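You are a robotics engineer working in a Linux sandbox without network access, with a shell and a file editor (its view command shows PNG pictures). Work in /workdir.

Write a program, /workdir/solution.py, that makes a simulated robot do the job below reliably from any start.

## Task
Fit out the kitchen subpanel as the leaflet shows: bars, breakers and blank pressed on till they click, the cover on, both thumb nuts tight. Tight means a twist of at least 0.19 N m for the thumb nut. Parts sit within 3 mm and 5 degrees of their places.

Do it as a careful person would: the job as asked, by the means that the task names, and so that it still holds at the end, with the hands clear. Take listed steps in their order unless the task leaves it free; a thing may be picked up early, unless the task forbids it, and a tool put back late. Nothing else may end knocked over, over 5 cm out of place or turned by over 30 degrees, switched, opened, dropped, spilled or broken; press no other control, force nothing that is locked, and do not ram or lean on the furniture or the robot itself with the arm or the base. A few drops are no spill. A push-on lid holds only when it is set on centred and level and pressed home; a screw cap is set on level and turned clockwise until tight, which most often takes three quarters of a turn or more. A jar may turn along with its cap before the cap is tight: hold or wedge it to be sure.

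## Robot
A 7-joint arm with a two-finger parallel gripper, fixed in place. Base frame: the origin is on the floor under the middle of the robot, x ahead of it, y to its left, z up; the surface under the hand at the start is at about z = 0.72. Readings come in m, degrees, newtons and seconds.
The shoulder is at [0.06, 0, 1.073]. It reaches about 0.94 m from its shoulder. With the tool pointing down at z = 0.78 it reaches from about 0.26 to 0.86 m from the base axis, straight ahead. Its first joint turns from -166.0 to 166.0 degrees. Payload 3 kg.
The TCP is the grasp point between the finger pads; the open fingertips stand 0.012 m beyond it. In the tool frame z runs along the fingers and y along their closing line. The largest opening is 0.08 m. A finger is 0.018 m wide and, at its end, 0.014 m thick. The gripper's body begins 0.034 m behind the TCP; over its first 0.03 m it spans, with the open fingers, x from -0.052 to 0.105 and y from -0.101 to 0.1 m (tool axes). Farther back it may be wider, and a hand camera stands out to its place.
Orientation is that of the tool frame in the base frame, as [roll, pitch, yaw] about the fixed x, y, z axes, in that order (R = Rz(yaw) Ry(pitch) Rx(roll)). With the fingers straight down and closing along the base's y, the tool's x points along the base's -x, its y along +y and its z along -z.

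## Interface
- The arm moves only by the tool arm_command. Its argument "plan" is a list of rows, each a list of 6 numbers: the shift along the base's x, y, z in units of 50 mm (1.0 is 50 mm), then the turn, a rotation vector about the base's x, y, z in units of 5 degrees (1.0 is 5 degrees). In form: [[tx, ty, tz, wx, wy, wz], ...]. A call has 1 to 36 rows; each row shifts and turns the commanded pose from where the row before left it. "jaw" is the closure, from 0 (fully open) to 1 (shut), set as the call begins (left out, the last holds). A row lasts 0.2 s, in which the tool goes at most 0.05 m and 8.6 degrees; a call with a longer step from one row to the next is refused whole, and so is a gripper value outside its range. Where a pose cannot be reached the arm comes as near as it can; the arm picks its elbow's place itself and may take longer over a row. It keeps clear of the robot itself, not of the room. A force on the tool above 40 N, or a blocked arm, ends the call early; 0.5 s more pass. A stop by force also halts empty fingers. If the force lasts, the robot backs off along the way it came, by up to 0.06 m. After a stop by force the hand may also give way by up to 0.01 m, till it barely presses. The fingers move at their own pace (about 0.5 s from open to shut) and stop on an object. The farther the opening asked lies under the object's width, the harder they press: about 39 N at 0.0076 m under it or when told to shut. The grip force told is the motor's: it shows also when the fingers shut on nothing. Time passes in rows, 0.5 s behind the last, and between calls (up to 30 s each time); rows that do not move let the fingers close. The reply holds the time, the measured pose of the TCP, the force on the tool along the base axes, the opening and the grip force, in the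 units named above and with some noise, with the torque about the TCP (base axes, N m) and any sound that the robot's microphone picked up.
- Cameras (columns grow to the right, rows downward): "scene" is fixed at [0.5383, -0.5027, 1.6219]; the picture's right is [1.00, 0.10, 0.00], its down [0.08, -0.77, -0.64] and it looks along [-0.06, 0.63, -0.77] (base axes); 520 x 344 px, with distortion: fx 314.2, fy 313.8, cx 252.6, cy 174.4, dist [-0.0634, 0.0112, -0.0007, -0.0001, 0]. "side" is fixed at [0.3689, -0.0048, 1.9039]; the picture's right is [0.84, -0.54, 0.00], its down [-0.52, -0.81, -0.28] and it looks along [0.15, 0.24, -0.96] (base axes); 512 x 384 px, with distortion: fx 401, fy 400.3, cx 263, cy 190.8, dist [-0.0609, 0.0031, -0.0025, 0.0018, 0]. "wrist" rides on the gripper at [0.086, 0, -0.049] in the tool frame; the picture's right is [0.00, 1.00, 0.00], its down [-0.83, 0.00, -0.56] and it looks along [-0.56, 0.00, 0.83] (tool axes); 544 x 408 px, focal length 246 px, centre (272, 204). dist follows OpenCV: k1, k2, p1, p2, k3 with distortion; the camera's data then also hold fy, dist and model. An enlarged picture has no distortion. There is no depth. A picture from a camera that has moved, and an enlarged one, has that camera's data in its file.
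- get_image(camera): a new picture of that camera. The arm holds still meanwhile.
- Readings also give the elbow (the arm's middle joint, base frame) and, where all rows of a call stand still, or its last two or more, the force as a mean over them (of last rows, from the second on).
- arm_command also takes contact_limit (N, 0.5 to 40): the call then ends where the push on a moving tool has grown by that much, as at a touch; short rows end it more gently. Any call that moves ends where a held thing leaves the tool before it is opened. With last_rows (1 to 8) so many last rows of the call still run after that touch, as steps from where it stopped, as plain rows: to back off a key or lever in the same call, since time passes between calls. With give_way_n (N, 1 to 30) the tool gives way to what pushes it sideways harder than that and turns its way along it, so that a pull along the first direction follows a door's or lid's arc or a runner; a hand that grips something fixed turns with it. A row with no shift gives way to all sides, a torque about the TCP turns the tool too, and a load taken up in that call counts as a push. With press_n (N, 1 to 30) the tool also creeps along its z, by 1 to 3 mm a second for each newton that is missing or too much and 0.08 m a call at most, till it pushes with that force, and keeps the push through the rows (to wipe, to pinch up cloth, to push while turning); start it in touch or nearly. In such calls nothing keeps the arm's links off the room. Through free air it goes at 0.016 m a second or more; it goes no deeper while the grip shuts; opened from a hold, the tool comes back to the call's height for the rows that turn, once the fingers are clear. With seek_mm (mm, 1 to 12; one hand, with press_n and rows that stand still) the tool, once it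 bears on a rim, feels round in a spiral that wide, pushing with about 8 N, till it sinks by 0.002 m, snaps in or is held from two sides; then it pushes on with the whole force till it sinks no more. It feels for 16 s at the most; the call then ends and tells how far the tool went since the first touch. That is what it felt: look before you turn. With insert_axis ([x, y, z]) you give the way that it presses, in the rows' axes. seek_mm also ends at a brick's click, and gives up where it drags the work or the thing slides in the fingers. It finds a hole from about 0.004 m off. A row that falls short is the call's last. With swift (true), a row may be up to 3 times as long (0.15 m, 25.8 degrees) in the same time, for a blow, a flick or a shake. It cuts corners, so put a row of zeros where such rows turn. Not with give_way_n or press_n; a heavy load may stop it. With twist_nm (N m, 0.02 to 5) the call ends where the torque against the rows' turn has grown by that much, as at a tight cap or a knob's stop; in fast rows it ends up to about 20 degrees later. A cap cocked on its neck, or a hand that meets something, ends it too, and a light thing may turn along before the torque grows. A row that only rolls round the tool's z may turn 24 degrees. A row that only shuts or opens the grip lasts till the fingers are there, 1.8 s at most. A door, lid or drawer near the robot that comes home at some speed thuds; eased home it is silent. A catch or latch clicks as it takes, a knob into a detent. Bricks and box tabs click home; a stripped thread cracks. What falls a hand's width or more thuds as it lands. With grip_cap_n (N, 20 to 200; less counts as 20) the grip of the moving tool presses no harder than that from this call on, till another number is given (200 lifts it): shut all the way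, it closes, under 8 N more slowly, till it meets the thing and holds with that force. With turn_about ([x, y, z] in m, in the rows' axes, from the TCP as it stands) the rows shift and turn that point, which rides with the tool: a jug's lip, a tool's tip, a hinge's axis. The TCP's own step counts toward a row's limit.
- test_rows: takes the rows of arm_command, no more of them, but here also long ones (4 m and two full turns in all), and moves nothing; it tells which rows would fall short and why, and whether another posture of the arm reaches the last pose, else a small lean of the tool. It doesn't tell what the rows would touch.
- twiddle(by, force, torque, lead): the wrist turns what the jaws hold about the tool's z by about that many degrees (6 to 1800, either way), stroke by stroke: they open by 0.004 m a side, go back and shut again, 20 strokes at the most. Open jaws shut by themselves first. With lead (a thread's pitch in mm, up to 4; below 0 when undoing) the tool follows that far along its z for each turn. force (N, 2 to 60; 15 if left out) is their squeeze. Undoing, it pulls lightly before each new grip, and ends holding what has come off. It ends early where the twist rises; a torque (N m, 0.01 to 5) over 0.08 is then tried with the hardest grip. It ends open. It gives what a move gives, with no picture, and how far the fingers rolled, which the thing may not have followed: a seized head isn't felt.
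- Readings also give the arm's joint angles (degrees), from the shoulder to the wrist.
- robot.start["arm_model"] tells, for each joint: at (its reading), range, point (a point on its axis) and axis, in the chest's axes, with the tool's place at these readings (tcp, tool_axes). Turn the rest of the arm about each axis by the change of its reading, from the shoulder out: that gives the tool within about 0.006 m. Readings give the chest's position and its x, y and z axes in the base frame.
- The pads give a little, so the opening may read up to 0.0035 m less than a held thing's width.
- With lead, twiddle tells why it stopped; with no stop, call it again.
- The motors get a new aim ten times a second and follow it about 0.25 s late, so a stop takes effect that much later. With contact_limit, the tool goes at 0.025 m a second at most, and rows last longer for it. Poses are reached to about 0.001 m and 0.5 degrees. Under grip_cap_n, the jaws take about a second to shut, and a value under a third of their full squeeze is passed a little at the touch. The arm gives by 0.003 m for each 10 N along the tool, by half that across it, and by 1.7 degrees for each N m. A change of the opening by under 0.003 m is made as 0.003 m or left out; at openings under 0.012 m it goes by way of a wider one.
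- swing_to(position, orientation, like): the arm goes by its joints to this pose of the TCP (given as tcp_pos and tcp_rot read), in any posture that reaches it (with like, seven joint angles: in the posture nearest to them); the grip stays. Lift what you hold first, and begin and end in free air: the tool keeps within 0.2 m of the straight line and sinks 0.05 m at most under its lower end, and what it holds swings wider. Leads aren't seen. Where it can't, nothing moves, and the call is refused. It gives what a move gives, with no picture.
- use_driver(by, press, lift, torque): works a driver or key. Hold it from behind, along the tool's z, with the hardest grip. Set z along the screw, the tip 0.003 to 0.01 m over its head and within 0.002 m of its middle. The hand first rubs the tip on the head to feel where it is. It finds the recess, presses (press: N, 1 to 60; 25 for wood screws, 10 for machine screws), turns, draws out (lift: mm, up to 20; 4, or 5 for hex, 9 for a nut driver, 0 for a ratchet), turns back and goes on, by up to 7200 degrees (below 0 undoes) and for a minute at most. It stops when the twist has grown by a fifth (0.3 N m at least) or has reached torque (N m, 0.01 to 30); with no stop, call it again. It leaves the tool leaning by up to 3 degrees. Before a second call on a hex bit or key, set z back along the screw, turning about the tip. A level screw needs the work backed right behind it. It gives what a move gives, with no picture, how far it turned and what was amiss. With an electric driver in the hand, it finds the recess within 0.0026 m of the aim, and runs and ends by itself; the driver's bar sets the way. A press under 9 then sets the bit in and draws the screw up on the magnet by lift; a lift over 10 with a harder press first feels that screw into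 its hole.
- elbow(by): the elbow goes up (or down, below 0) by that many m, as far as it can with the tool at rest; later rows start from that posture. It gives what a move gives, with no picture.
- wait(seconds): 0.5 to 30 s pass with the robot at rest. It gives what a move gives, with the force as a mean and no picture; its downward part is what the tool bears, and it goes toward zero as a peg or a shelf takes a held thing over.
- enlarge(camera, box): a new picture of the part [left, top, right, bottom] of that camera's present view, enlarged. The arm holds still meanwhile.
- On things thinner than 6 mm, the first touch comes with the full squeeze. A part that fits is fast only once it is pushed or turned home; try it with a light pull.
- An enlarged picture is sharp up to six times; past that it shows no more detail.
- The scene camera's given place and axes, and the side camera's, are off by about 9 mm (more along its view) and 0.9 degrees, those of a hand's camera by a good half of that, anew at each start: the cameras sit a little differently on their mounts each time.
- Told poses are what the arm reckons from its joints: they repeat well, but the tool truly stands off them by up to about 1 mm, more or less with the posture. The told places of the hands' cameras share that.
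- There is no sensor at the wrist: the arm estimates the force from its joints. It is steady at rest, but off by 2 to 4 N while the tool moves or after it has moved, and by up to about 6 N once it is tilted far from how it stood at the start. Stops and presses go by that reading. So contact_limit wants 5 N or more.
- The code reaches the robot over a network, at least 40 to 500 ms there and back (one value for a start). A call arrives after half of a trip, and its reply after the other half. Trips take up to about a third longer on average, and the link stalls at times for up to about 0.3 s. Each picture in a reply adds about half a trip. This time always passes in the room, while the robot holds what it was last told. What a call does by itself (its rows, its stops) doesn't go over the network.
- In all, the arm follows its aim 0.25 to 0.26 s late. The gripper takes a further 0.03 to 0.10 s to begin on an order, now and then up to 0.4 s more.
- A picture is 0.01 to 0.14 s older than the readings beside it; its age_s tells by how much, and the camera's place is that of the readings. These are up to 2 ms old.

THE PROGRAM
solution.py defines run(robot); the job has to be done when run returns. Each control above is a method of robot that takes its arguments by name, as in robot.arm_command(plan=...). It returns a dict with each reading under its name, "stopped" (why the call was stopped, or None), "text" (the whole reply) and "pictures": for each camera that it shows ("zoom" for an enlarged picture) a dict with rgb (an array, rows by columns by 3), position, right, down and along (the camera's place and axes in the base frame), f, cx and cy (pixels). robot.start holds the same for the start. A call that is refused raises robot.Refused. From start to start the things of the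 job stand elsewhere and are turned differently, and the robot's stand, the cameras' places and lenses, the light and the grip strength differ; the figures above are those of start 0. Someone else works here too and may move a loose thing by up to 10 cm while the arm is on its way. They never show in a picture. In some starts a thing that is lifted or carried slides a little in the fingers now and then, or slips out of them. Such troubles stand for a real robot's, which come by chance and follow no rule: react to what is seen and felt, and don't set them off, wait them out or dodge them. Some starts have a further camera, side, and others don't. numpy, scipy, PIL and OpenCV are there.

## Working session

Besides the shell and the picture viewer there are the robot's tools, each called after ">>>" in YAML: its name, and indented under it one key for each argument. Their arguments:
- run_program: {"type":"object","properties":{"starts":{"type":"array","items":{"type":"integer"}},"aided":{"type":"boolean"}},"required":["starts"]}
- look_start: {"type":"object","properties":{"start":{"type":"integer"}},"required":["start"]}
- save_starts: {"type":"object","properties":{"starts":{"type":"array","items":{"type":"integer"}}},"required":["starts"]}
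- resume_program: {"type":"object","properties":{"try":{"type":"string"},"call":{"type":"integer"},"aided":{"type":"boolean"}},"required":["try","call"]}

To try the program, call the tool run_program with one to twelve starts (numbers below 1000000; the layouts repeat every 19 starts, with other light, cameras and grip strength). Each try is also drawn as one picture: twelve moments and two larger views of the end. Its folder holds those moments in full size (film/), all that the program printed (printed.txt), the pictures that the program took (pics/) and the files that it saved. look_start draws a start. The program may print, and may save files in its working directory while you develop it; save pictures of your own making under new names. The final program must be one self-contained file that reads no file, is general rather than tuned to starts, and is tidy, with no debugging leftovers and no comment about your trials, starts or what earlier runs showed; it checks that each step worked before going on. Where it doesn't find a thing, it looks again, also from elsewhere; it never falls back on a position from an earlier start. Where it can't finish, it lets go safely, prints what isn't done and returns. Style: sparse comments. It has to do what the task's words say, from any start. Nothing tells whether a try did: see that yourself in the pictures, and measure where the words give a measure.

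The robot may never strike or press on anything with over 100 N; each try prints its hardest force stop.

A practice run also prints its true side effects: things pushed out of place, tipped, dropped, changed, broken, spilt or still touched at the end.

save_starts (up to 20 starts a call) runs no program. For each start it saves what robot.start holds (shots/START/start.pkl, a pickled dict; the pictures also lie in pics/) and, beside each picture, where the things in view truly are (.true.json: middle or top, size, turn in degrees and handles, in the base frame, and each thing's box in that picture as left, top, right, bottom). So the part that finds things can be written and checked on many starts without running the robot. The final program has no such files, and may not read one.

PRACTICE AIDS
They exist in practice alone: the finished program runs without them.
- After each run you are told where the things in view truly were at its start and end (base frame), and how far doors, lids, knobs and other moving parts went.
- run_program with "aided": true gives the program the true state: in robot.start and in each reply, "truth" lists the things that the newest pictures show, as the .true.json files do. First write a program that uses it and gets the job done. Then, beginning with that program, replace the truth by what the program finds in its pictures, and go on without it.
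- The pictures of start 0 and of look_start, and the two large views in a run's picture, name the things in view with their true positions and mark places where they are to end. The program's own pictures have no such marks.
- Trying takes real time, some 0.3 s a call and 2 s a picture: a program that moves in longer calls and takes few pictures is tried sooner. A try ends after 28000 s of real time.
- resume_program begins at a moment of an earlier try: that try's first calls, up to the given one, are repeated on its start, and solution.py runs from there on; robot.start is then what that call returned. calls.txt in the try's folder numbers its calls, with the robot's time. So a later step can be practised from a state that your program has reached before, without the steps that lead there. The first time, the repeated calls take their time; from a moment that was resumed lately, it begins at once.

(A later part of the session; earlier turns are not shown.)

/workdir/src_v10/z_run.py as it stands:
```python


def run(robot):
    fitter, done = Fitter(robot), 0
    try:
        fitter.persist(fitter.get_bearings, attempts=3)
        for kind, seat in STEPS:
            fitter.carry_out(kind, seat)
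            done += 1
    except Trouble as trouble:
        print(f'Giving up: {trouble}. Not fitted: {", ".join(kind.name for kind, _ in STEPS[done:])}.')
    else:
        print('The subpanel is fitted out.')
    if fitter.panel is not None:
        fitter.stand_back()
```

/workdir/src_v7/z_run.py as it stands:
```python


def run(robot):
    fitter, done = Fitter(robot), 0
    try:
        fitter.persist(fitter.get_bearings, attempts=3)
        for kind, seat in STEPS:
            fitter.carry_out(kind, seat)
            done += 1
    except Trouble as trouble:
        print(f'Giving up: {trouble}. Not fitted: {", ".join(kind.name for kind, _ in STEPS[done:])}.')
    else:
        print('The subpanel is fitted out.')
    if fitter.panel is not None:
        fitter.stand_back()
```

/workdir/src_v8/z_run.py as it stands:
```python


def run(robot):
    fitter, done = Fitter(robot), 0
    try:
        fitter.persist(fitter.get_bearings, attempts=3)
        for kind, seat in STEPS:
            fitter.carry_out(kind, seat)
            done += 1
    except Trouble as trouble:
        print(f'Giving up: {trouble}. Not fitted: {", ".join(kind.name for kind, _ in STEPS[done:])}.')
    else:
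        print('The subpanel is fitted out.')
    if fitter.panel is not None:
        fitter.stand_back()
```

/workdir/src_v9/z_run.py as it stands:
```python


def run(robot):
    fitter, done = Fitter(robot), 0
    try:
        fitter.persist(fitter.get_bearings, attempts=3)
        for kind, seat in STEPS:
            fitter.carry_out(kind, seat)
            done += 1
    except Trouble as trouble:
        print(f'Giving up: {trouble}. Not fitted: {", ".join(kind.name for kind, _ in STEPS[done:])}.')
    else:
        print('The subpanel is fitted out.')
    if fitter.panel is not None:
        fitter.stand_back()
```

>>> run_program:
  starts: [3010,3011,3012,3013,3014,3015,3016,3017,3018,3019]

```text
start 3010: the program ran to its end; ended at 1044 s after 676 calls; force stops 0; side effects: none; picture: runs/046_start3010/film.png
truly, at the start (base frame, m): subpanel cover middle [0.769, 0.06, 0.737], turned 27.0 degrees; neutral bar middle [0.295, 0.776, 0.728], turned 11.0 degrees; ground bar middle [0.207, 0.564, 0.728], turned 70.0 degrees; double breaker middle [0.327, 0.501, 0.745], turned 74.0 degrees; red breaker middle [0.559, 0.493, 0.732], turned 27.0 degrees; blue breaker middle [0.081, 0.424, 0.732], turned -131.0 degrees; yellow breaker middle [0.057, 0.627, 0.732], turned -23.0 degrees; yellow breaker middle [0.345, 0.631, 0.732], turned -169.0 degrees; red breaker middle [0.264, 0.294, 0.732], turned -24.0 degrees; blue breaker middle [0.256, 0.428, 0.732], turned 51.0 degrees; thumb nut middle [0.655, 0.346, 0.728], turned 7.0 degrees; thumb nut middle [0.184, 0.38, 0.728], turned -76.0 degrees; filler blank middle [0.148, 0.728, 0.732], turned -130.0 degrees
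truly, at the end (base frame, m): subpanel cover middle [0.769, 0.06, 0.737], turned 27.0 degrees; neutral bar middle [0.525, 0.383, 0.746], turned -45.0 degrees; ground bar middle [0.423, 0.281, 0.746], turned -45.0 degrees; double breaker middle [0.41, 0.396, 0.776], turned -45.0 degrees; red breaker middle [0.529, 0.277, 0.776], turned -45.0 degrees; yellow breaker middle [0.51, 0.296, 0.776], turned -45.0 degrees; yellow breaker middle [0.492, 0.314, 0.776], turned -45.0 degrees; red breaker middle [0.437, 0.369, 0.776], turned -45.0 degrees; blue breaker middle [0.456, 0.35, 0.776], turned -45.0 degrees; thumb nut middle [0.655, 0.346, 0.728], turned 7.0 degrees; thumb nut middle [0.184, 0.38, 0.728], turned -76.0 degrees; filler blank middle [0.148, 0.728, 0.732], turned -130.0 degrees; subpanel leaflet middle [0.813, 0.561, 0.853], turned -45.0 degrees
Trouble: the blue breaker is not to be found.

start 3011: the program ran to its end; ended at 1137 s after 716 calls; force stops 0; side effects: none; picture: runs/046_start3011/film.png
truly, at the start (base frame, m): subpanel cover middle [0.909, 0.027, 0.737], turned 122.0 degrees; neutral bar middle [0.233, 0.43, 0.728], turned -41.0 degrees; ground bar middle [0.307, 0.49, 0.728], turned 72.0 degrees; double breaker middle [0.554, 0.524, 0.745], turned -57.0 degrees; red breaker middle [0.306, 0.635, 0.732], turned -143.0 degrees; blue breaker middle [0.534, 0.684, 0.732], turned 144.0 degrees; yellow breaker middle [0.397, 0.356, 0.732], turned -162.0 degrees; yellow breaker middle [0.461, 0.443, 0.732], turned -101.0 degrees; red breaker middle [0.417, 0.576, 0.732], turned -20.0 degrees; blue breaker middle [0.317, 0.388, 0.754], turned -41.0 degrees; thumb nut middle [0.562, 0.113, 0.728], turned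 138.0 degrees; thumb nut middle [0.43, 0.209, 0.728], turned 118.0 degrees; filler blank middle [0.389, 0.715, 0.732], turned 136.0 degrees
truly, at the end (base frame, m): subpanel cover middle [0.909, 0.027, 0.737], turned 122.0 degrees; neutral bar middle [0.666, 0.313, 0.746], turned 135.0 degrees; ground bar middle [0.564, 0.211, 0.746], turned -45.0 degrees; double breaker middle [0.551, 0.325, 0.776], turned -45.0 degrees; red breaker middle [0.579, 0.298, 0.776], turned -45.0 degrees; blue breaker middle [0.597, 0.28, 0.776], turned -45.0 degrees; yellow breaker middle [0.633, 0.243, 0.776], turned -45.0 degrees; yellow breaker middle [0.412, 0.559, 0.743], turned 103.0 degrees; red breaker middle [0.387, 0.63, 0.732], turned -99.0 degrees; blue breaker middle [0.3, 0.433, 0.732], turned 177.0 degrees; thumb nut middle [0.562, 0.113, 0.728], turned 138.0 degrees; thumb nut middle [0.43, 0.209, 0.728], turned 118.0 degrees; filler blank middle [0.389, 0.715, 0.732], turned 136.0 degrees
Trouble: the arm did not arrive (stopped in row 3: the held thing left the tool; the commanded pose is now the measured one).
Trouble: the blue breaker slipped out.
Trouble: the blue breaker slipped out.
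Trouble: the yellow breaker slipped out.
Trouble: the arm did not arrive (the held thing left the tool; the commanded pose is now the measured one).
Trouble: the yellow breaker is not to be found.

start 3012: the program ran to its end; ended at 2591 s after 1630 calls; force stops 0; side effects: none; picture: runs/046_start3012/film.png
truly, at the start (base frame, m): subpanel cover middle [0.678, 0.117, 0.737], turned -141.0 degrees; neutral bar middle [-0.062, 0.589, 0.728], turned -166.0 degrees; ground bar middle [0.05, 0.539, 0.73], turned 34.0 degrees; double breaker middle [0.506, 0.515, 0.745], turned 78.0 degrees; red breaker middle [0.29, 0.501, 0.754], turned -61.0 degrees; blue breaker middle [0.199, 0.506, 0.732], turned 160.0 degrees; yellow breaker middle [0.332, 0.675, 0.732], turned 38.0 degrees; yellow breaker middle [0.087, 0.718, 0.732], turned -80.0 degrees; red breaker middle [0.114, 0.445, 0.754], turned -41.0 degrees; blue breaker middle [0.17, 0.403, 0.732], turned 161.0 degrees; thumb nut middle [0.255, 0.231, 0.728], turned 11.0 degrees; thumb nut middle [0.363, 0.175, 0.728], turned 123.0 degrees; filler blank middle [0.216, 0.627, 0.732], turned 93.0 degrees; subpanel leaflet middle [0.647, 0.642, 0.853], turned -49.0 degrees
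truly, at the end (base frame, m): subpanel cover middle [0.404, 0.332, 0.805], turned -45.0 degrees; neutral bar middle [0.454, 0.383, 0.746], turned -45.0 degrees; ground bar middle [0.352, 0.281, 0.746], turned 135.0 degrees; double breaker middle [0.339, 0.396, 0.776], turned -45.0 degrees; red breaker middle [0.458, 0.278, 0.776], turned -45.0 degrees; blue breaker middle [0.385, 0.351, 0.776], turned -45.0 degrees; yellow breaker middle [0.421, 0.314, 0.776], turned -45.0 degrees; yellow breaker middle [0.44, 0.296, 0.776], turned -45.0 degrees; red breaker middle [0.367, 0.369, 0.776], turned -45.0 degrees; blue breaker middle [0.476, 0.259, 0.776], turned -45.0 degrees; thumb nut middle [0.305, 0.43, 0.799], turned 61.0 degrees; thumb nut middle [0.501, 0.235, 0.799], turned -81.0 degrees; filler blank middle [0.404, 0.332, 0.799], turned 135.0 degrees
Trouble: the ground bar slipped out.
Trouble: the hand met something.
Trouble: the hand met something.
Trouble: the hand met something.
Trouble: the hand met something.
Trouble: the hand met something.
Trouble: the hand met something.
Trouble: the hand met something.
Trouble: the hand met something.
Trouble: the hand met something.
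Trouble: the hand met something.
Trouble: the hand met something.
Trouble: the hand met something.
Trouble: the ground bar slipped out.
Trouble: the red breaker slipped out.
Trouble: the arm did not arrive (the held thing left the tool; the commanded pose is now the measured one).
Trouble: the arm did not arrive (the held thing left the tool; the commanded pose is now the measured one).
Trouble: the thumb nut slipped out.
Trouble: the thumb nut slipped out.
Trouble: the thumb nut slipped out.
Trouble: the arm did not arrive (stopped in row 3: the held thing left the tool; the commanded pose is now the measured one).
The subpanel is fitted out.

start 3013: the program ran to its end; ended at 1242 s after 589 calls; force stops 0; side effects: none; picture: runs/046_start3013/film.png
truly, at the start (base frame, m): subpanel cover middle [0.777, 0.106, 0.737], turned 102.0 degrees; neutral bar middle [0.257, 0.717, 0.73], turned 49.0 degrees; ground bar middle [0.04, 0.645, 0.728], turned -68.0 degrees; double breaker middle [0.435, 0.536, 0.745], turned -109.0 degrees; red breaker middle [0.094, 0.74, 0.732], turned -28.0 degrees; blue breaker middle [-0.078, 0.618, 0.732], turned 172.0 degrees; yellow breaker middle [0.201, 0.473, 0.732], turned -17.0 degrees; yellow breaker middle [0.0, 0.514, 0.732], turned -12.0 degrees; red breaker middle [0.307, 0.617, 0.732], turned -55.0 degrees; blue breaker middle [0.127, 0.566, 0.732], turned 151.0 degrees; thumb nut middle [0.089, 0.486, 0.728], turned -150.0 degrees; thumb nut middle [0.22, 0.289, 0.728], turned -61.0 degrees; filler blank middle [0.316, 0.82, 0.732], turned -130.0 degrees
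truly, at the end (base frame, m): subpanel cover middle [0.777, 0.106, 0.737], turned 102.0 degrees; neutral bar middle [0.257, 0.717, 0.73], turned 49.0 degrees; ground bar middle [0.286, 0.315, 0.743], turned -45.0 degrees; double breaker middle [0.435, 0.536, 0.745], turned -109.0 degrees; red breaker middle [0.103, 0.747, 0.732], turned -24.0 degrees; blue breaker middle [-0.078, 0.618, 0.732], turned 172.0 degrees; yellow breaker middle [0.201, 0.473, 0.732], turned -17.0 degrees; yellow breaker middle [0.0, 0.514, 0.732], turned -12.0 degrees; red breaker middle [0.307, 0.617, 0.732], turned -55.0 degrees; blue breaker middle [0.127, 0.566, 0.732], turned 151.0 degrees; thumb nut middle [0.089, 0.486, 0.728], turned -150.0 degrees; thumb nut middle [0.22, 0.289, 0.728], turned -61.0 degrees; filler blank middle [0.316, 0.82, 0.732], turned -130.0 degrees
Trouble: the ground bar slipped out.
Trouble: the ground bar cannot be got at.
Trouble: the ground bar was not gripped.
Trouble: the ground bar was not gripped.
Trouble: the ground bar cannot be got at.
Trouble: the ground bar cannot be got at.
Trouble: the ground bar was not gripped.
Trouble: the ground bar cannot be got at.
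Trouble: the ground bar cannot be got at.
Trouble: the ground bar was not gripped.
Trouble: the ground bar cannot be got at.
Trouble: the ground bar cannot be got at.
Trouble: the ground bar cannot be got at.
Trouble: the ground bar cannot be got at.
Trouble: the ground bar was not gripped.
Trouble: the ground bar cannot be got at.
Giving up: the ground bar cannot be got at. Not fitted: ground bar, neutral bar, double breaker, red breaker, blue breaker, yellow breaker, yellow breaker, red breaker, blue breaker, cover, thumb nut, thumb nut, blank.

start 3014: the program ran to its end; ended at 2449 s after 1408 calls; force stops 0; side effects: none; picture: runs/046_start3014/film.png
truly, at the start (base frame, m): subpanel cover middle [0.747, 0.124, 0.737], turned 128.0 degrees; neutral bar middle [0.445, 0.632, 0.728], turned 83.0 degrees; ground bar middle [0.248, 0.613, 0.728], turned -48.0 degrees; double breaker middle [0.343, 0.513, 0.745], turned 139.0 degrees; red breaker middle [0.547, 0.489, 0.732], turned 72.0 degrees; blue breaker middle [0.135, 0.584, 0.732], turned 75.0 degrees; yellow breaker middle [0.204, 0.384, 0.732], turned 150.0 degrees; yellow breaker middle [0.173, 0.752, 0.732], turned -108.0 degrees; red breaker middle [0.009, 0.622, 0.732], turned -126.0 degrees; blue breaker middle [0.215, 0.473, 0.732], turned -25.0 degrees; thumb nut middle [0.397, 0.181, 0.728], turned -16.0 degrees; thumb nut middle [0.277, 0.298, 0.728], turned 139.0 degrees; filler blank middle [0.425, 0.755, 0.732], turned -155.0 degrees
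truly, at the end (base frame, m): subpanel cover middle [0.475, 0.332, 0.805], turned -45.0 degrees; neutral bar middle [0.525, 0.383, 0.746], turned 135.0 degrees; ground bar middle [0.423, 0.281, 0.746], turned -45.0 degrees; double breaker middle [0.41, 0.396, 0.776], turned -45.0 degrees; red breaker middle [0.529, 0.277, 0.776], turned -45.0 degrees; blue breaker middle [0.456, 0.35, 0.776], turned -45.0 degrees; yellow breaker middle [0.492, 0.314, 0.776], turned -45.0 degrees; yellow breaker middle [0.51, 0.296, 0.776], turned -45.0 degrees; red breaker middle [0.437, 0.369, 0.776], turned -45.0 degrees; blue breaker middle [0.547, 0.259, 0.776], turned -45.0 degrees; thumb nut middle [0.376, 0.43, 0.799], turned -168.0 degrees; thumb nut middle [0.571, 0.235, 0.799], turned -50.0 degrees; filler blank middle [0.475, 0.332, 0.799], turned 135.0 degrees
Trouble: the ground bar slipped out.
Trouble: the yellow breaker met something over its place.
Trouble: the arm did not arrive (the held thing left the tool; the commanded pose is now the measured one).
Trouble: the arm did not arrive (stopped in row 3: the held thing left the tool; the commanded pose is now the measured one).
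Trouble: the yellow breaker slipped out.
Trouble: the arm did not arrive (stopped in row 3: the held thing left the tool; the commanded pose is now the measured one).
Trouble: the arm did not arrive (the held thing left the tool; the commanded pose is now the measured one).
Trouble: the arm did not arrive (the held thing left the tool; the commanded pose is now the measured one).
Trouble: the blue breaker slipped out.
Trouble: the thumb nut slipped out.
Trouble: the thumb nut is not where it was.
Trouble: the arm did not arrive (the held thing left the tool; the commanded pose is now the measured one).
Trouble: the thumb nut slipped out.
Trouble: the nut has fallen onto a stud.
The subpanel is fitted out.

start 3015: the program ran to its end; ended at 978 s after 386 calls; force stops 0; side effects: none; picture: runs/046_start3015/film.png
truly, at the start (base frame, m): subpanel cover middle [0.773, 0.028, 0.737], turned -155.0 degrees; neutral bar middle [0.3, 0.696, 0.728], turned 46.0 degrees; ground bar middle [0.231, 0.517, 0.728], turned 78.0 degrees; double breaker middle [0.405, 0.576, 0.745], turned 145.0 degrees; red breaker middle [0.474, 0.485, 0.732], turned -75.0 degrees; blue breaker middle [0.216, 0.317, 0.732], turned 145.0 degrees; yellow breaker middle [0.566, 0.374, 0.754], turned -122.0 degrees; yellow breaker middle [0.287, 0.223, 0.732], turned 64.0 degrees; red breaker middle [0.116, 0.438, 0.732], turned -142.0 degrees; blue breaker middle [0.154, 0.581, 0.732], turned 167.0 degrees; thumb nut middle [0.346, 0.156, 0.728], turned 140.0 degrees; thumb nut middle [0.291, 0.363, 0.728], turned 78.0 degrees; filler blank middle [0.097, 0.659, 0.732], turned -116.0 degrees
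truly, at the end (base frame, m): subpanel cover middle [0.773, 0.028, 0.737], turned -155.0 degrees; neutral bar middle [0.3, 0.696, 0.728], turned 46.0 degrees; ground bar middle [0.472, 0.374, 0.743], turned 148.0 degrees; double breaker middle [0.405, 0.576, 0.745], turned 145.0 degrees; red breaker middle [0.474, 0.485, 0.732], turned -75.0 degrees; blue breaker middle [0.216, 0.317, 0.732], turned 145.0 degrees; yellow breaker middle [0.566, 0.374, 0.754], turned -122.0 degrees; yellow breaker middle [0.287, 0.223, 0.732], turned 64.0 degrees; red breaker middle [0.116, 0.438, 0.732], turned -142.0 degrees; blue breaker middle [0.154, 0.581, 0.732], turned 167.0 degrees; thumb nut middle [0.346, 0.156, 0.728], turned 140.0 degrees; thumb nut middle [0.291, 0.363, 0.728], turned 78.0 degrees; filler blank middle [0.097, 0.659, 0.732], turned -116.0 degrees
Trouble: the ground bar slipped out.
Trouble: the ground bar cannot be got at.
Trouble: the ground bar cannot be got at.
Trouble: the ground bar cannot be got at.
Trouble: the ground bar cannot be got at.
Trouble: the ground bar cannot be got at.
Trouble: the ground bar cannot be got at.
Trouble: the ground bar cannot be got at.
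Trouble: the ground bar cannot be got at.
Trouble: the ground bar cannot be got at.
Trouble: the ground bar cannot be got at.
Trouble: the ground bar cannot be got at.
Trouble: the ground bar cannot be got at.
Trouble: the ground bar cannot be got at.
Trouble: the ground bar cannot be got at.
Trouble: the ground bar cannot be got at.
Giving up: the ground bar cannot be got at. Not fitted: ground bar, neutral bar, double breaker, red breaker, blue breaker, yellow breaker, yellow breaker, red breaker, blue breaker, cover, thumb nut, thumb nut, blank.

start 3016: the program ran to its end; ended at 1731 s after 951 calls; force stops 0; side effects: none; picture: runs/046_start3016/film.png
truly, at the start (base frame, m): subpanel cover middle [0.202, -0.521, 0.737], turned -168.0 degrees; neutral bar middle [0.891, -0.02, 0.728], turned 164.0 degrees; ground bar middle [0.589, 0.094, 0.728], turned -135.0 degrees; double breaker middle [0.402, -0.109, 0.745], turned -21.0 degrees; red breaker middle [0.705, 0.147, 0.732], turned 170.0 degrees; blue breaker middle [0.73, -0.263, 0.732], turned 136.0 degrees; yellow breaker middle [0.737, -0.007, 0.732], turned 48.0 degrees; yellow breaker middle [0.668, -0.109, 0.732], turned 15.0 degrees; red breaker middle [0.819, 0.096, 0.732], turned -157.0 degrees; blue breaker middle [0.458, 0.008, 0.732], turned 119.0 degrees; thumb nut middle [0.275, -0.248, 0.728], turned -98.0 degrees; thumb nut middle [0.547, -0.08, 0.728], turned -144.0 degrees; filler blank middle [0.596, 0.02, 0.732], turned -52.0 degrees
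truly, at the end (base frame, m): subpanel cover middle [0.475, -0.262, 0.805], turned -135.0 degrees; neutral bar middle [0.525, -0.312, 0.746], turned 45.0 degrees; ground bar middle [0.423, -0.211, 0.746], turned -135.0 degrees; double breaker middle [0.538, -0.198, 0.776], turned -135.0 degrees; red breaker middle [0.51, -0.225, 0.776], turned -135.0 degrees; blue breaker middle [0.492, -0.243, 0.776], turned -135.0 degrees; yellow breaker middle [0.437, -0.298, 0.776], turned -135.0 degrees; yellow breaker middle [0.456, -0.28, 0.776], turned -135.0 degrees; red breaker middle [0.419, -0.316, 0.776], turned -135.0 degrees; blue breaker middle [0.401, -0.334, 0.776], turned -135.0 degrees; thumb nut middle [0.376, -0.359, 0.799], turned 126.0 degrees; thumb nut middle [0.571, -0.164, 0.799], turned -163.0 degrees; filler blank middle [0.475, -0.262, 0.799], turned 46.0 degrees
Trouble: the double breaker is not where it was.
Trouble: the red breaker slipped out.
Trouble: the hand met something.
Trouble: the hand met something.
Trouble: the hand met something.
Trouble: the thumb nut slipped out.
Trouble: the nut has fallen onto a stud.
The subpanel is fitted out.

start 3017: the program ran to its end; ended at 1890 s after 1054 calls; force stops 0; side effects: none; picture: runs/046_start3017/film.png
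truly, at the start (base frame, m): subpanel cover middle [0.509, -0.239, 0.737], turned -165.0 degrees; neutral bar middle [0.507, 0.554, 0.728], turned -102.0 degrees; ground bar middle [0.405, 0.474, 0.728], turned 97.0 degrees; double breaker middle [0.764, 0.244, 0.745], turned 23.0 degrees; red breaker middle [0.689, 0.507, 0.732], turned -43.0 degrees; blue breaker middle [0.485, 0.315, 0.732], turned 112.0 degrees; yellow breaker middle [0.416, 0.611, 0.732], turned 168.0 degrees; yellow breaker middle [0.473, 0.425, 0.732], turned 4.0 degrees; red breaker middle [0.646, 0.303, 0.732], turned -85.0 degrees; blue breaker middle [0.321, 0.405, 0.732], turned -157.0 degrees; thumb nut middle [0.374, 0.239, 0.728], turned 72.0 degrees; thumb nut middle [0.385, 0.129, 0.728], turned -74.0 degrees; filler blank middle [0.617, 0.389, 0.732], turned -146.0 degrees
truly, at the end (base frame, m): subpanel cover middle [0.521, 0.1, 0.805], turned -90.0 degrees; neutral bar middle [0.592, 0.1, 0.746], turned -90.0 degrees; ground bar middle [0.448, 0.1, 0.746], turned 90.0 degrees; double breaker middle [0.52, 0.19, 0.776], turned -90.0 degrees; red breaker middle [0.52, 0.023, 0.776], turned -90.0 degrees; blue breaker middle [0.52, 0.126, 0.776], turned -90.0 degrees; yellow breaker middle [0.52, 0.048, 0.776], turned -90.0 degrees; yellow breaker middle [0.52, 0.074, 0.776], turned -90.0 degrees; red breaker middle [0.52, 0.152, 0.776], turned -90.0 degrees; blue breaker middle [0.52, -0.003, 0.776], turned -90.0 degrees; thumb nut middle [0.52, 0.238, 0.799], turned -48.0 degrees; thumb nut middle [0.52, -0.038, 0.799], turned -117.0 degrees; filler blank middle [0.521, 0.1, 0.799], turned -90.0 degrees
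Trouble: the ground bar slipped out.
Trouble: the neutral bar slipped out.
Trouble: the hand met something.
Trouble: the red breaker slipped out.
Trouble: the thumb nut slipped out.
The subpanel is fitted out.

start 3018: the program ran to its end; ended at 2153 s after 1132 calls; force stops 0; side effects: none; picture: runs/046_start3018/film.png
truly, at the start (base frame, m): subpanel cover middle [0.586, 0.213, 0.737], turned 40.0 degrees; neutral bar middle [0.21, 0.692, 0.728], turned 114.0 degrees; ground bar middle [0.136, 0.823, 0.728], turned 50.0 degrees; double breaker middle [0.307, 0.784, 0.745], turned 61.0 degrees; red breaker middle [0.365, 0.643, 0.732], turned 141.0 degrees; blue breaker middle [-0.025, 0.465, 0.732], turned -126.0 degrees; yellow breaker middle [0.1, 0.389, 0.732], turned -8.0 degrees; yellow breaker middle [0.116, 0.637, 0.732], turned 30.0 degrees; red breaker middle [-0.082, 0.634, 0.732], turned 178.0 degrees; blue breaker middle [0.056, 0.534, 0.732], turned -85.0 degrees; thumb nut middle [0.333, 0.173, 0.728], turned -70.0 degrees; thumb nut middle [0.207, 0.318, 0.728], turned -35.0 degrees; filler blank middle [0.022, 0.728, 0.732], turned -78.0 degrees
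truly, at the end (base frame, m): subpanel cover middle [0.333, 0.403, 0.805], turned 135.0 degrees; neutral bar middle [0.383, 0.454, 0.746], turned 135.0 degrees; ground bar middle [0.281, 0.352, 0.746], turned 135.0 degrees; double breaker middle [0.268, 0.467, 0.776], turned -45.0 degrees; red breaker middle [0.387, 0.348, 0.776], turned -45.0 degrees; blue breaker middle [0.405, 0.33, 0.776], turned -45.0 degrees; yellow breaker middle [0.351, 0.385, 0.776], turned -45.0 degrees; yellow breaker middle [0.369, 0.367, 0.776], turned -45.0 degrees; red breaker middle [0.296, 0.44, 0.776], turned -45.0 degrees; blue breaker middle [0.314, 0.421, 0.776], turned -45.0 degrees; thumb nut middle [0.235, 0.501, 0.799], turned 62.0 degrees; thumb nut middle [0.43, 0.305, 0.799], turned -164.0 degrees; filler blank middle [0.333, 0.403, 0.799], turned -45.0 degrees
Trouble: the ground bar slipped out.
Trouble: the double breaker is not where it was.
Trouble: the thumb nut slipped out.
Trouble: the nut has fallen onto a stud.
Trouble: the blank slipped out.
Trouble: the hand met something.
Trouble: the hand met something.
Trouble: the hand met something.
The subpanel is fitted out.

start 3019: the program ran to its end; ended at 3557 s after 1637 calls; force stops 1, the hardest at 53 N; side effects: sub nut1 on the floor; picture: runs/046_start3019/film.png
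truly, at the start (base frame, m): subpanel cover middle [0.494, -0.428, 0.737], turned 78.0 degrees; neutral bar middle [0.404, 0.213, 0.728], turned 62.0 degrees; ground bar middle [0.539, 0.44, 0.728], turned 108.0 degrees; double breaker middle [0.845, 0.147, 0.745], turned 5.0 degrees; red breaker middle [0.393, 0.347, 0.732], turned -40.0 degrees; blue breaker middle [0.716, 0.141, 0.732], turned 169.0 degrees; yellow breaker middle [0.383, 0.461, 0.732], turned -100.0 degrees; yellow breaker middle [0.638, 0.159, 0.732], turned -102.0 degrees; red breaker middle [0.636, 0.327, 0.732], turned 147.0 degrees; blue breaker middle [0.36, 0.061, 0.732], turned 3.0 degrees; thumb nut middle [0.368, -0.109, 0.728], turned 64.0 degrees; thumb nut middle [0.335, 0.166, 0.728], turned -101.0 degrees; filler blank middle [0.526, 0.178, 0.732], turned -134.0 degrees
truly, at the end (base frame, m): subpanel cover middle [0.494, -0.428, 0.737], turned 78.0 degrees; neutral bar middle [0.592, -0.05, 0.746], turned 90.0 degrees; ground bar middle [0.448, -0.05, 0.746], turned 90.0 degrees; double breaker middle [0.52, 0.04, 0.776], turned -90.0 degrees; red breaker middle [0.483, 0.354, 0.754], turned 98.0 degrees; blue breaker middle [0.52, -0.024, 0.776], turned -90.0 degrees; yellow breaker middle [0.52, -0.102, 0.776], turned -90.0 degrees; yellow breaker middle [0.52, -0.076, 0.776], turned -90.0 degrees; red breaker middle [0.52, 0.002, 0.776], turned -90.0 degrees; blue breaker middle [0.36, 0.061, 0.732], turned 3.0 degrees; thumb nut middle [0.368, -0.109, 0.728], turned 64.0 degrees; thumb nut middle [0.662, -0.416, 0.012], turned 6.0 degrees; filler blank middle [0.526, 0.178, 0.732], turned -134.0 degrees
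Trouble: the neutral bar slipped out.
Trouble: the double breaker slipped out.
Trouble: the blue breaker slipped out.
Trouble: the arm did not arrive (the force on the tool passed its limit at 53 N (the readings are from after the stop); the commanded pose is now the measured one).
Trouble: the thumb nut is not where it was.
Trouble: the thumb nut is not where it was.
Trouble: the hand met something.
Trouble: the thumb nut was not gripped.
Trouble: the thumb nut was not gripped.
Trouble: the hand met something.
Trouble: the yellow breaker slipped out.
Trouble: the red breaker slipped out.
Trouble: the thumb nut was not gripped.
Trouble: the hand met something.
Trouble: the thumb nut is not where it was.
Trouble: the thumb nut was not gripped.
Trouble: the hand met something.
Trouble: the thumb nut was not gripped.
Trouble: the thumb nut is not where it was.
Trouble: the thumb nut was not gripped.
Trouble: the thumb nut was not gripped.
Trouble: the thumb nut was not gripped.
Trouble: the thumb nut was not gripped.
Trouble: the thumb nut was not gripped.
Trouble: the hand met something.
Trouble: the thumb nut was not gripped.
Trouble: the thumb nut was not gripped.
Giving up: the thumb nut was not gripped. Not fitted: red breaker, blue breaker, cover, thumb nut, thumb nut, blank.
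```

```bash
cd /workdir; ls; wc -l src/*.py; cat build.sh
```

```text
__pycache__
a.txt
b.txt
bars.pkl
build.sh
cal0.pkl
devlib.py
devvis.py
dims.py
dims2.py
e1.py
e2.py
e3.py
e4.py
e5.py
e6.py
ed.py
exp1.py
exp2.py
exp3.py
exp4.py
final_v1.py
lay
mont.py
off.py
p1.py
p2.py
p3.py
pics
replay.py
rl.py
runs
shots
show.py
showc.py
showe.py
showp.py
showu.py
showv.py
solution.py
src
src_v1
src_v10
src_v2
src_v3
src_v4
src_v5
src_v6
src_v7
src_v8
src_v9
start0
t1.py
t_2005.py
t_2008.py
t_2009.py
t_any.py
t_b2.py
t_b3.py
t_b4.py
t_bar.py
t_bar2.py
t_blank.py
t_box.py
t_box2.py
t_c2.py
t_c3.py
t_c4.py
t_close.py
t_col.py
t_cov.py
t_cov2.py
t_ex.py
t_exall.py
t_in.py
t_lea.py
t_lea2.py
t_lea3.py
t_lea4.py
t_m.py
t_n9.py
t_near.py
t_neu.py
t_nut.py
t_pairs.py
t_pairs2.py
t_par.py
t_plan.py
t_route.py
t_seat.py
t_seek.py
t_slip.py
t_stab.py
t_stock.py
t_stock2.py
t_stud.py
t_tight.py
t_tog.py
t_tog2.py
t_way.py
t_why.py
t_x.py
tidy1.py
tri.py
tri2.py
v
x_all.py
x_bar.py
x_cfg.py
x_col.py
x_cov.py
x_cov2.py
x_drop.py
x_e1.py
x_end.py
x_exa.py
x_ins.py
x_lib.py
x_nut.py
x_slip.py
x_survey.py
x_trace.py
   231 src/a_geom.py
   112 src/b_models.py
   166 src/c_fit.py
   245 src/d_seek.py
   212 src/d_stray.py
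   183 src/e_arm.py
   171 src/f_world.py
   310 src/g_look.py
   228 src/h_grips.py
   314 src/i_hand.py
   347 src/j_job.py
    15 src/z_run.py
  2534 total
#!/bin/bash
# usage: build.sh [tail.py]  -> solution.py
cd /workdir; cat src/[a-y]_*.py ${1:-src/z_run.py} ${@:2} > solution.py; python3 -m py_compile solution.py && wc -l solution.py
```

```bash
cd /workdir; for s in 3010 3011 3013 3015 3019; do echo "== $s"; grep -n INJECT runs/046_start$s/log.txt runs/046_start$s/printed.txt runs/046_start$s/trace.txt 2>/dev/null | head -12; done; ls runs/046_start3019 | head -50
```

```text
== 3010
== 3011
runs/046_start3011/trace.txt:89:INJECT yellow breaker high [0. 0. 0.] n352
== 3013
runs/046_start3013/trace.txt:16:INJECT ground bar low [0. 0. 0.] n134
== 3015
runs/046_start3015/trace.txt:9:INJECT ground bar off [-46.  37.  20.] n80
== 3019
runs/046_start3019/trace.txt:56:INJECT pop
runs/046_start3019/trace.txt:179:INJECT yellow breaker high [0. 0. 0.] n965
calls.txt
ck_0.pkl
ck_1.pkl
ck_2.pkl
ck_3.pkl
ck_4.pkl
ck_5.pkl
ck_6.pkl
ck_7.pkl
ex_1005.pkl
ex_1005.png
ex_1011.pkl
ex_1011.png
ex_1080.pkl
ex_1080.png
ex_1086.pkl
ex_1086.png
ex_1092.pkl
ex_1092.png
ex_1098.pkl
ex_1098.png
ex_1104.pkl
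ex_1104.png
ex_1128.pkl
ex_1128.png
ex_1177.pkl
ex_1177.png
ex_1204.pkl
ex_1204.png
ex_1210.pkl
ex_1210.png
ex_1230.pkl
ex_1230.png
ex_1245.pkl
ex_1245.png
ex_1255.pkl
ex_1255.png
ex_1261.pkl
ex_1261.png
ex_1288.pkl
ex_1288.png
ex_1295.pkl
ex_1295.png
ex_1306.pkl
ex_1306.png
ex_1316.pkl
ex_1316.png
ex_1322.pkl
ex_1322.png
ex_133.pkl
```

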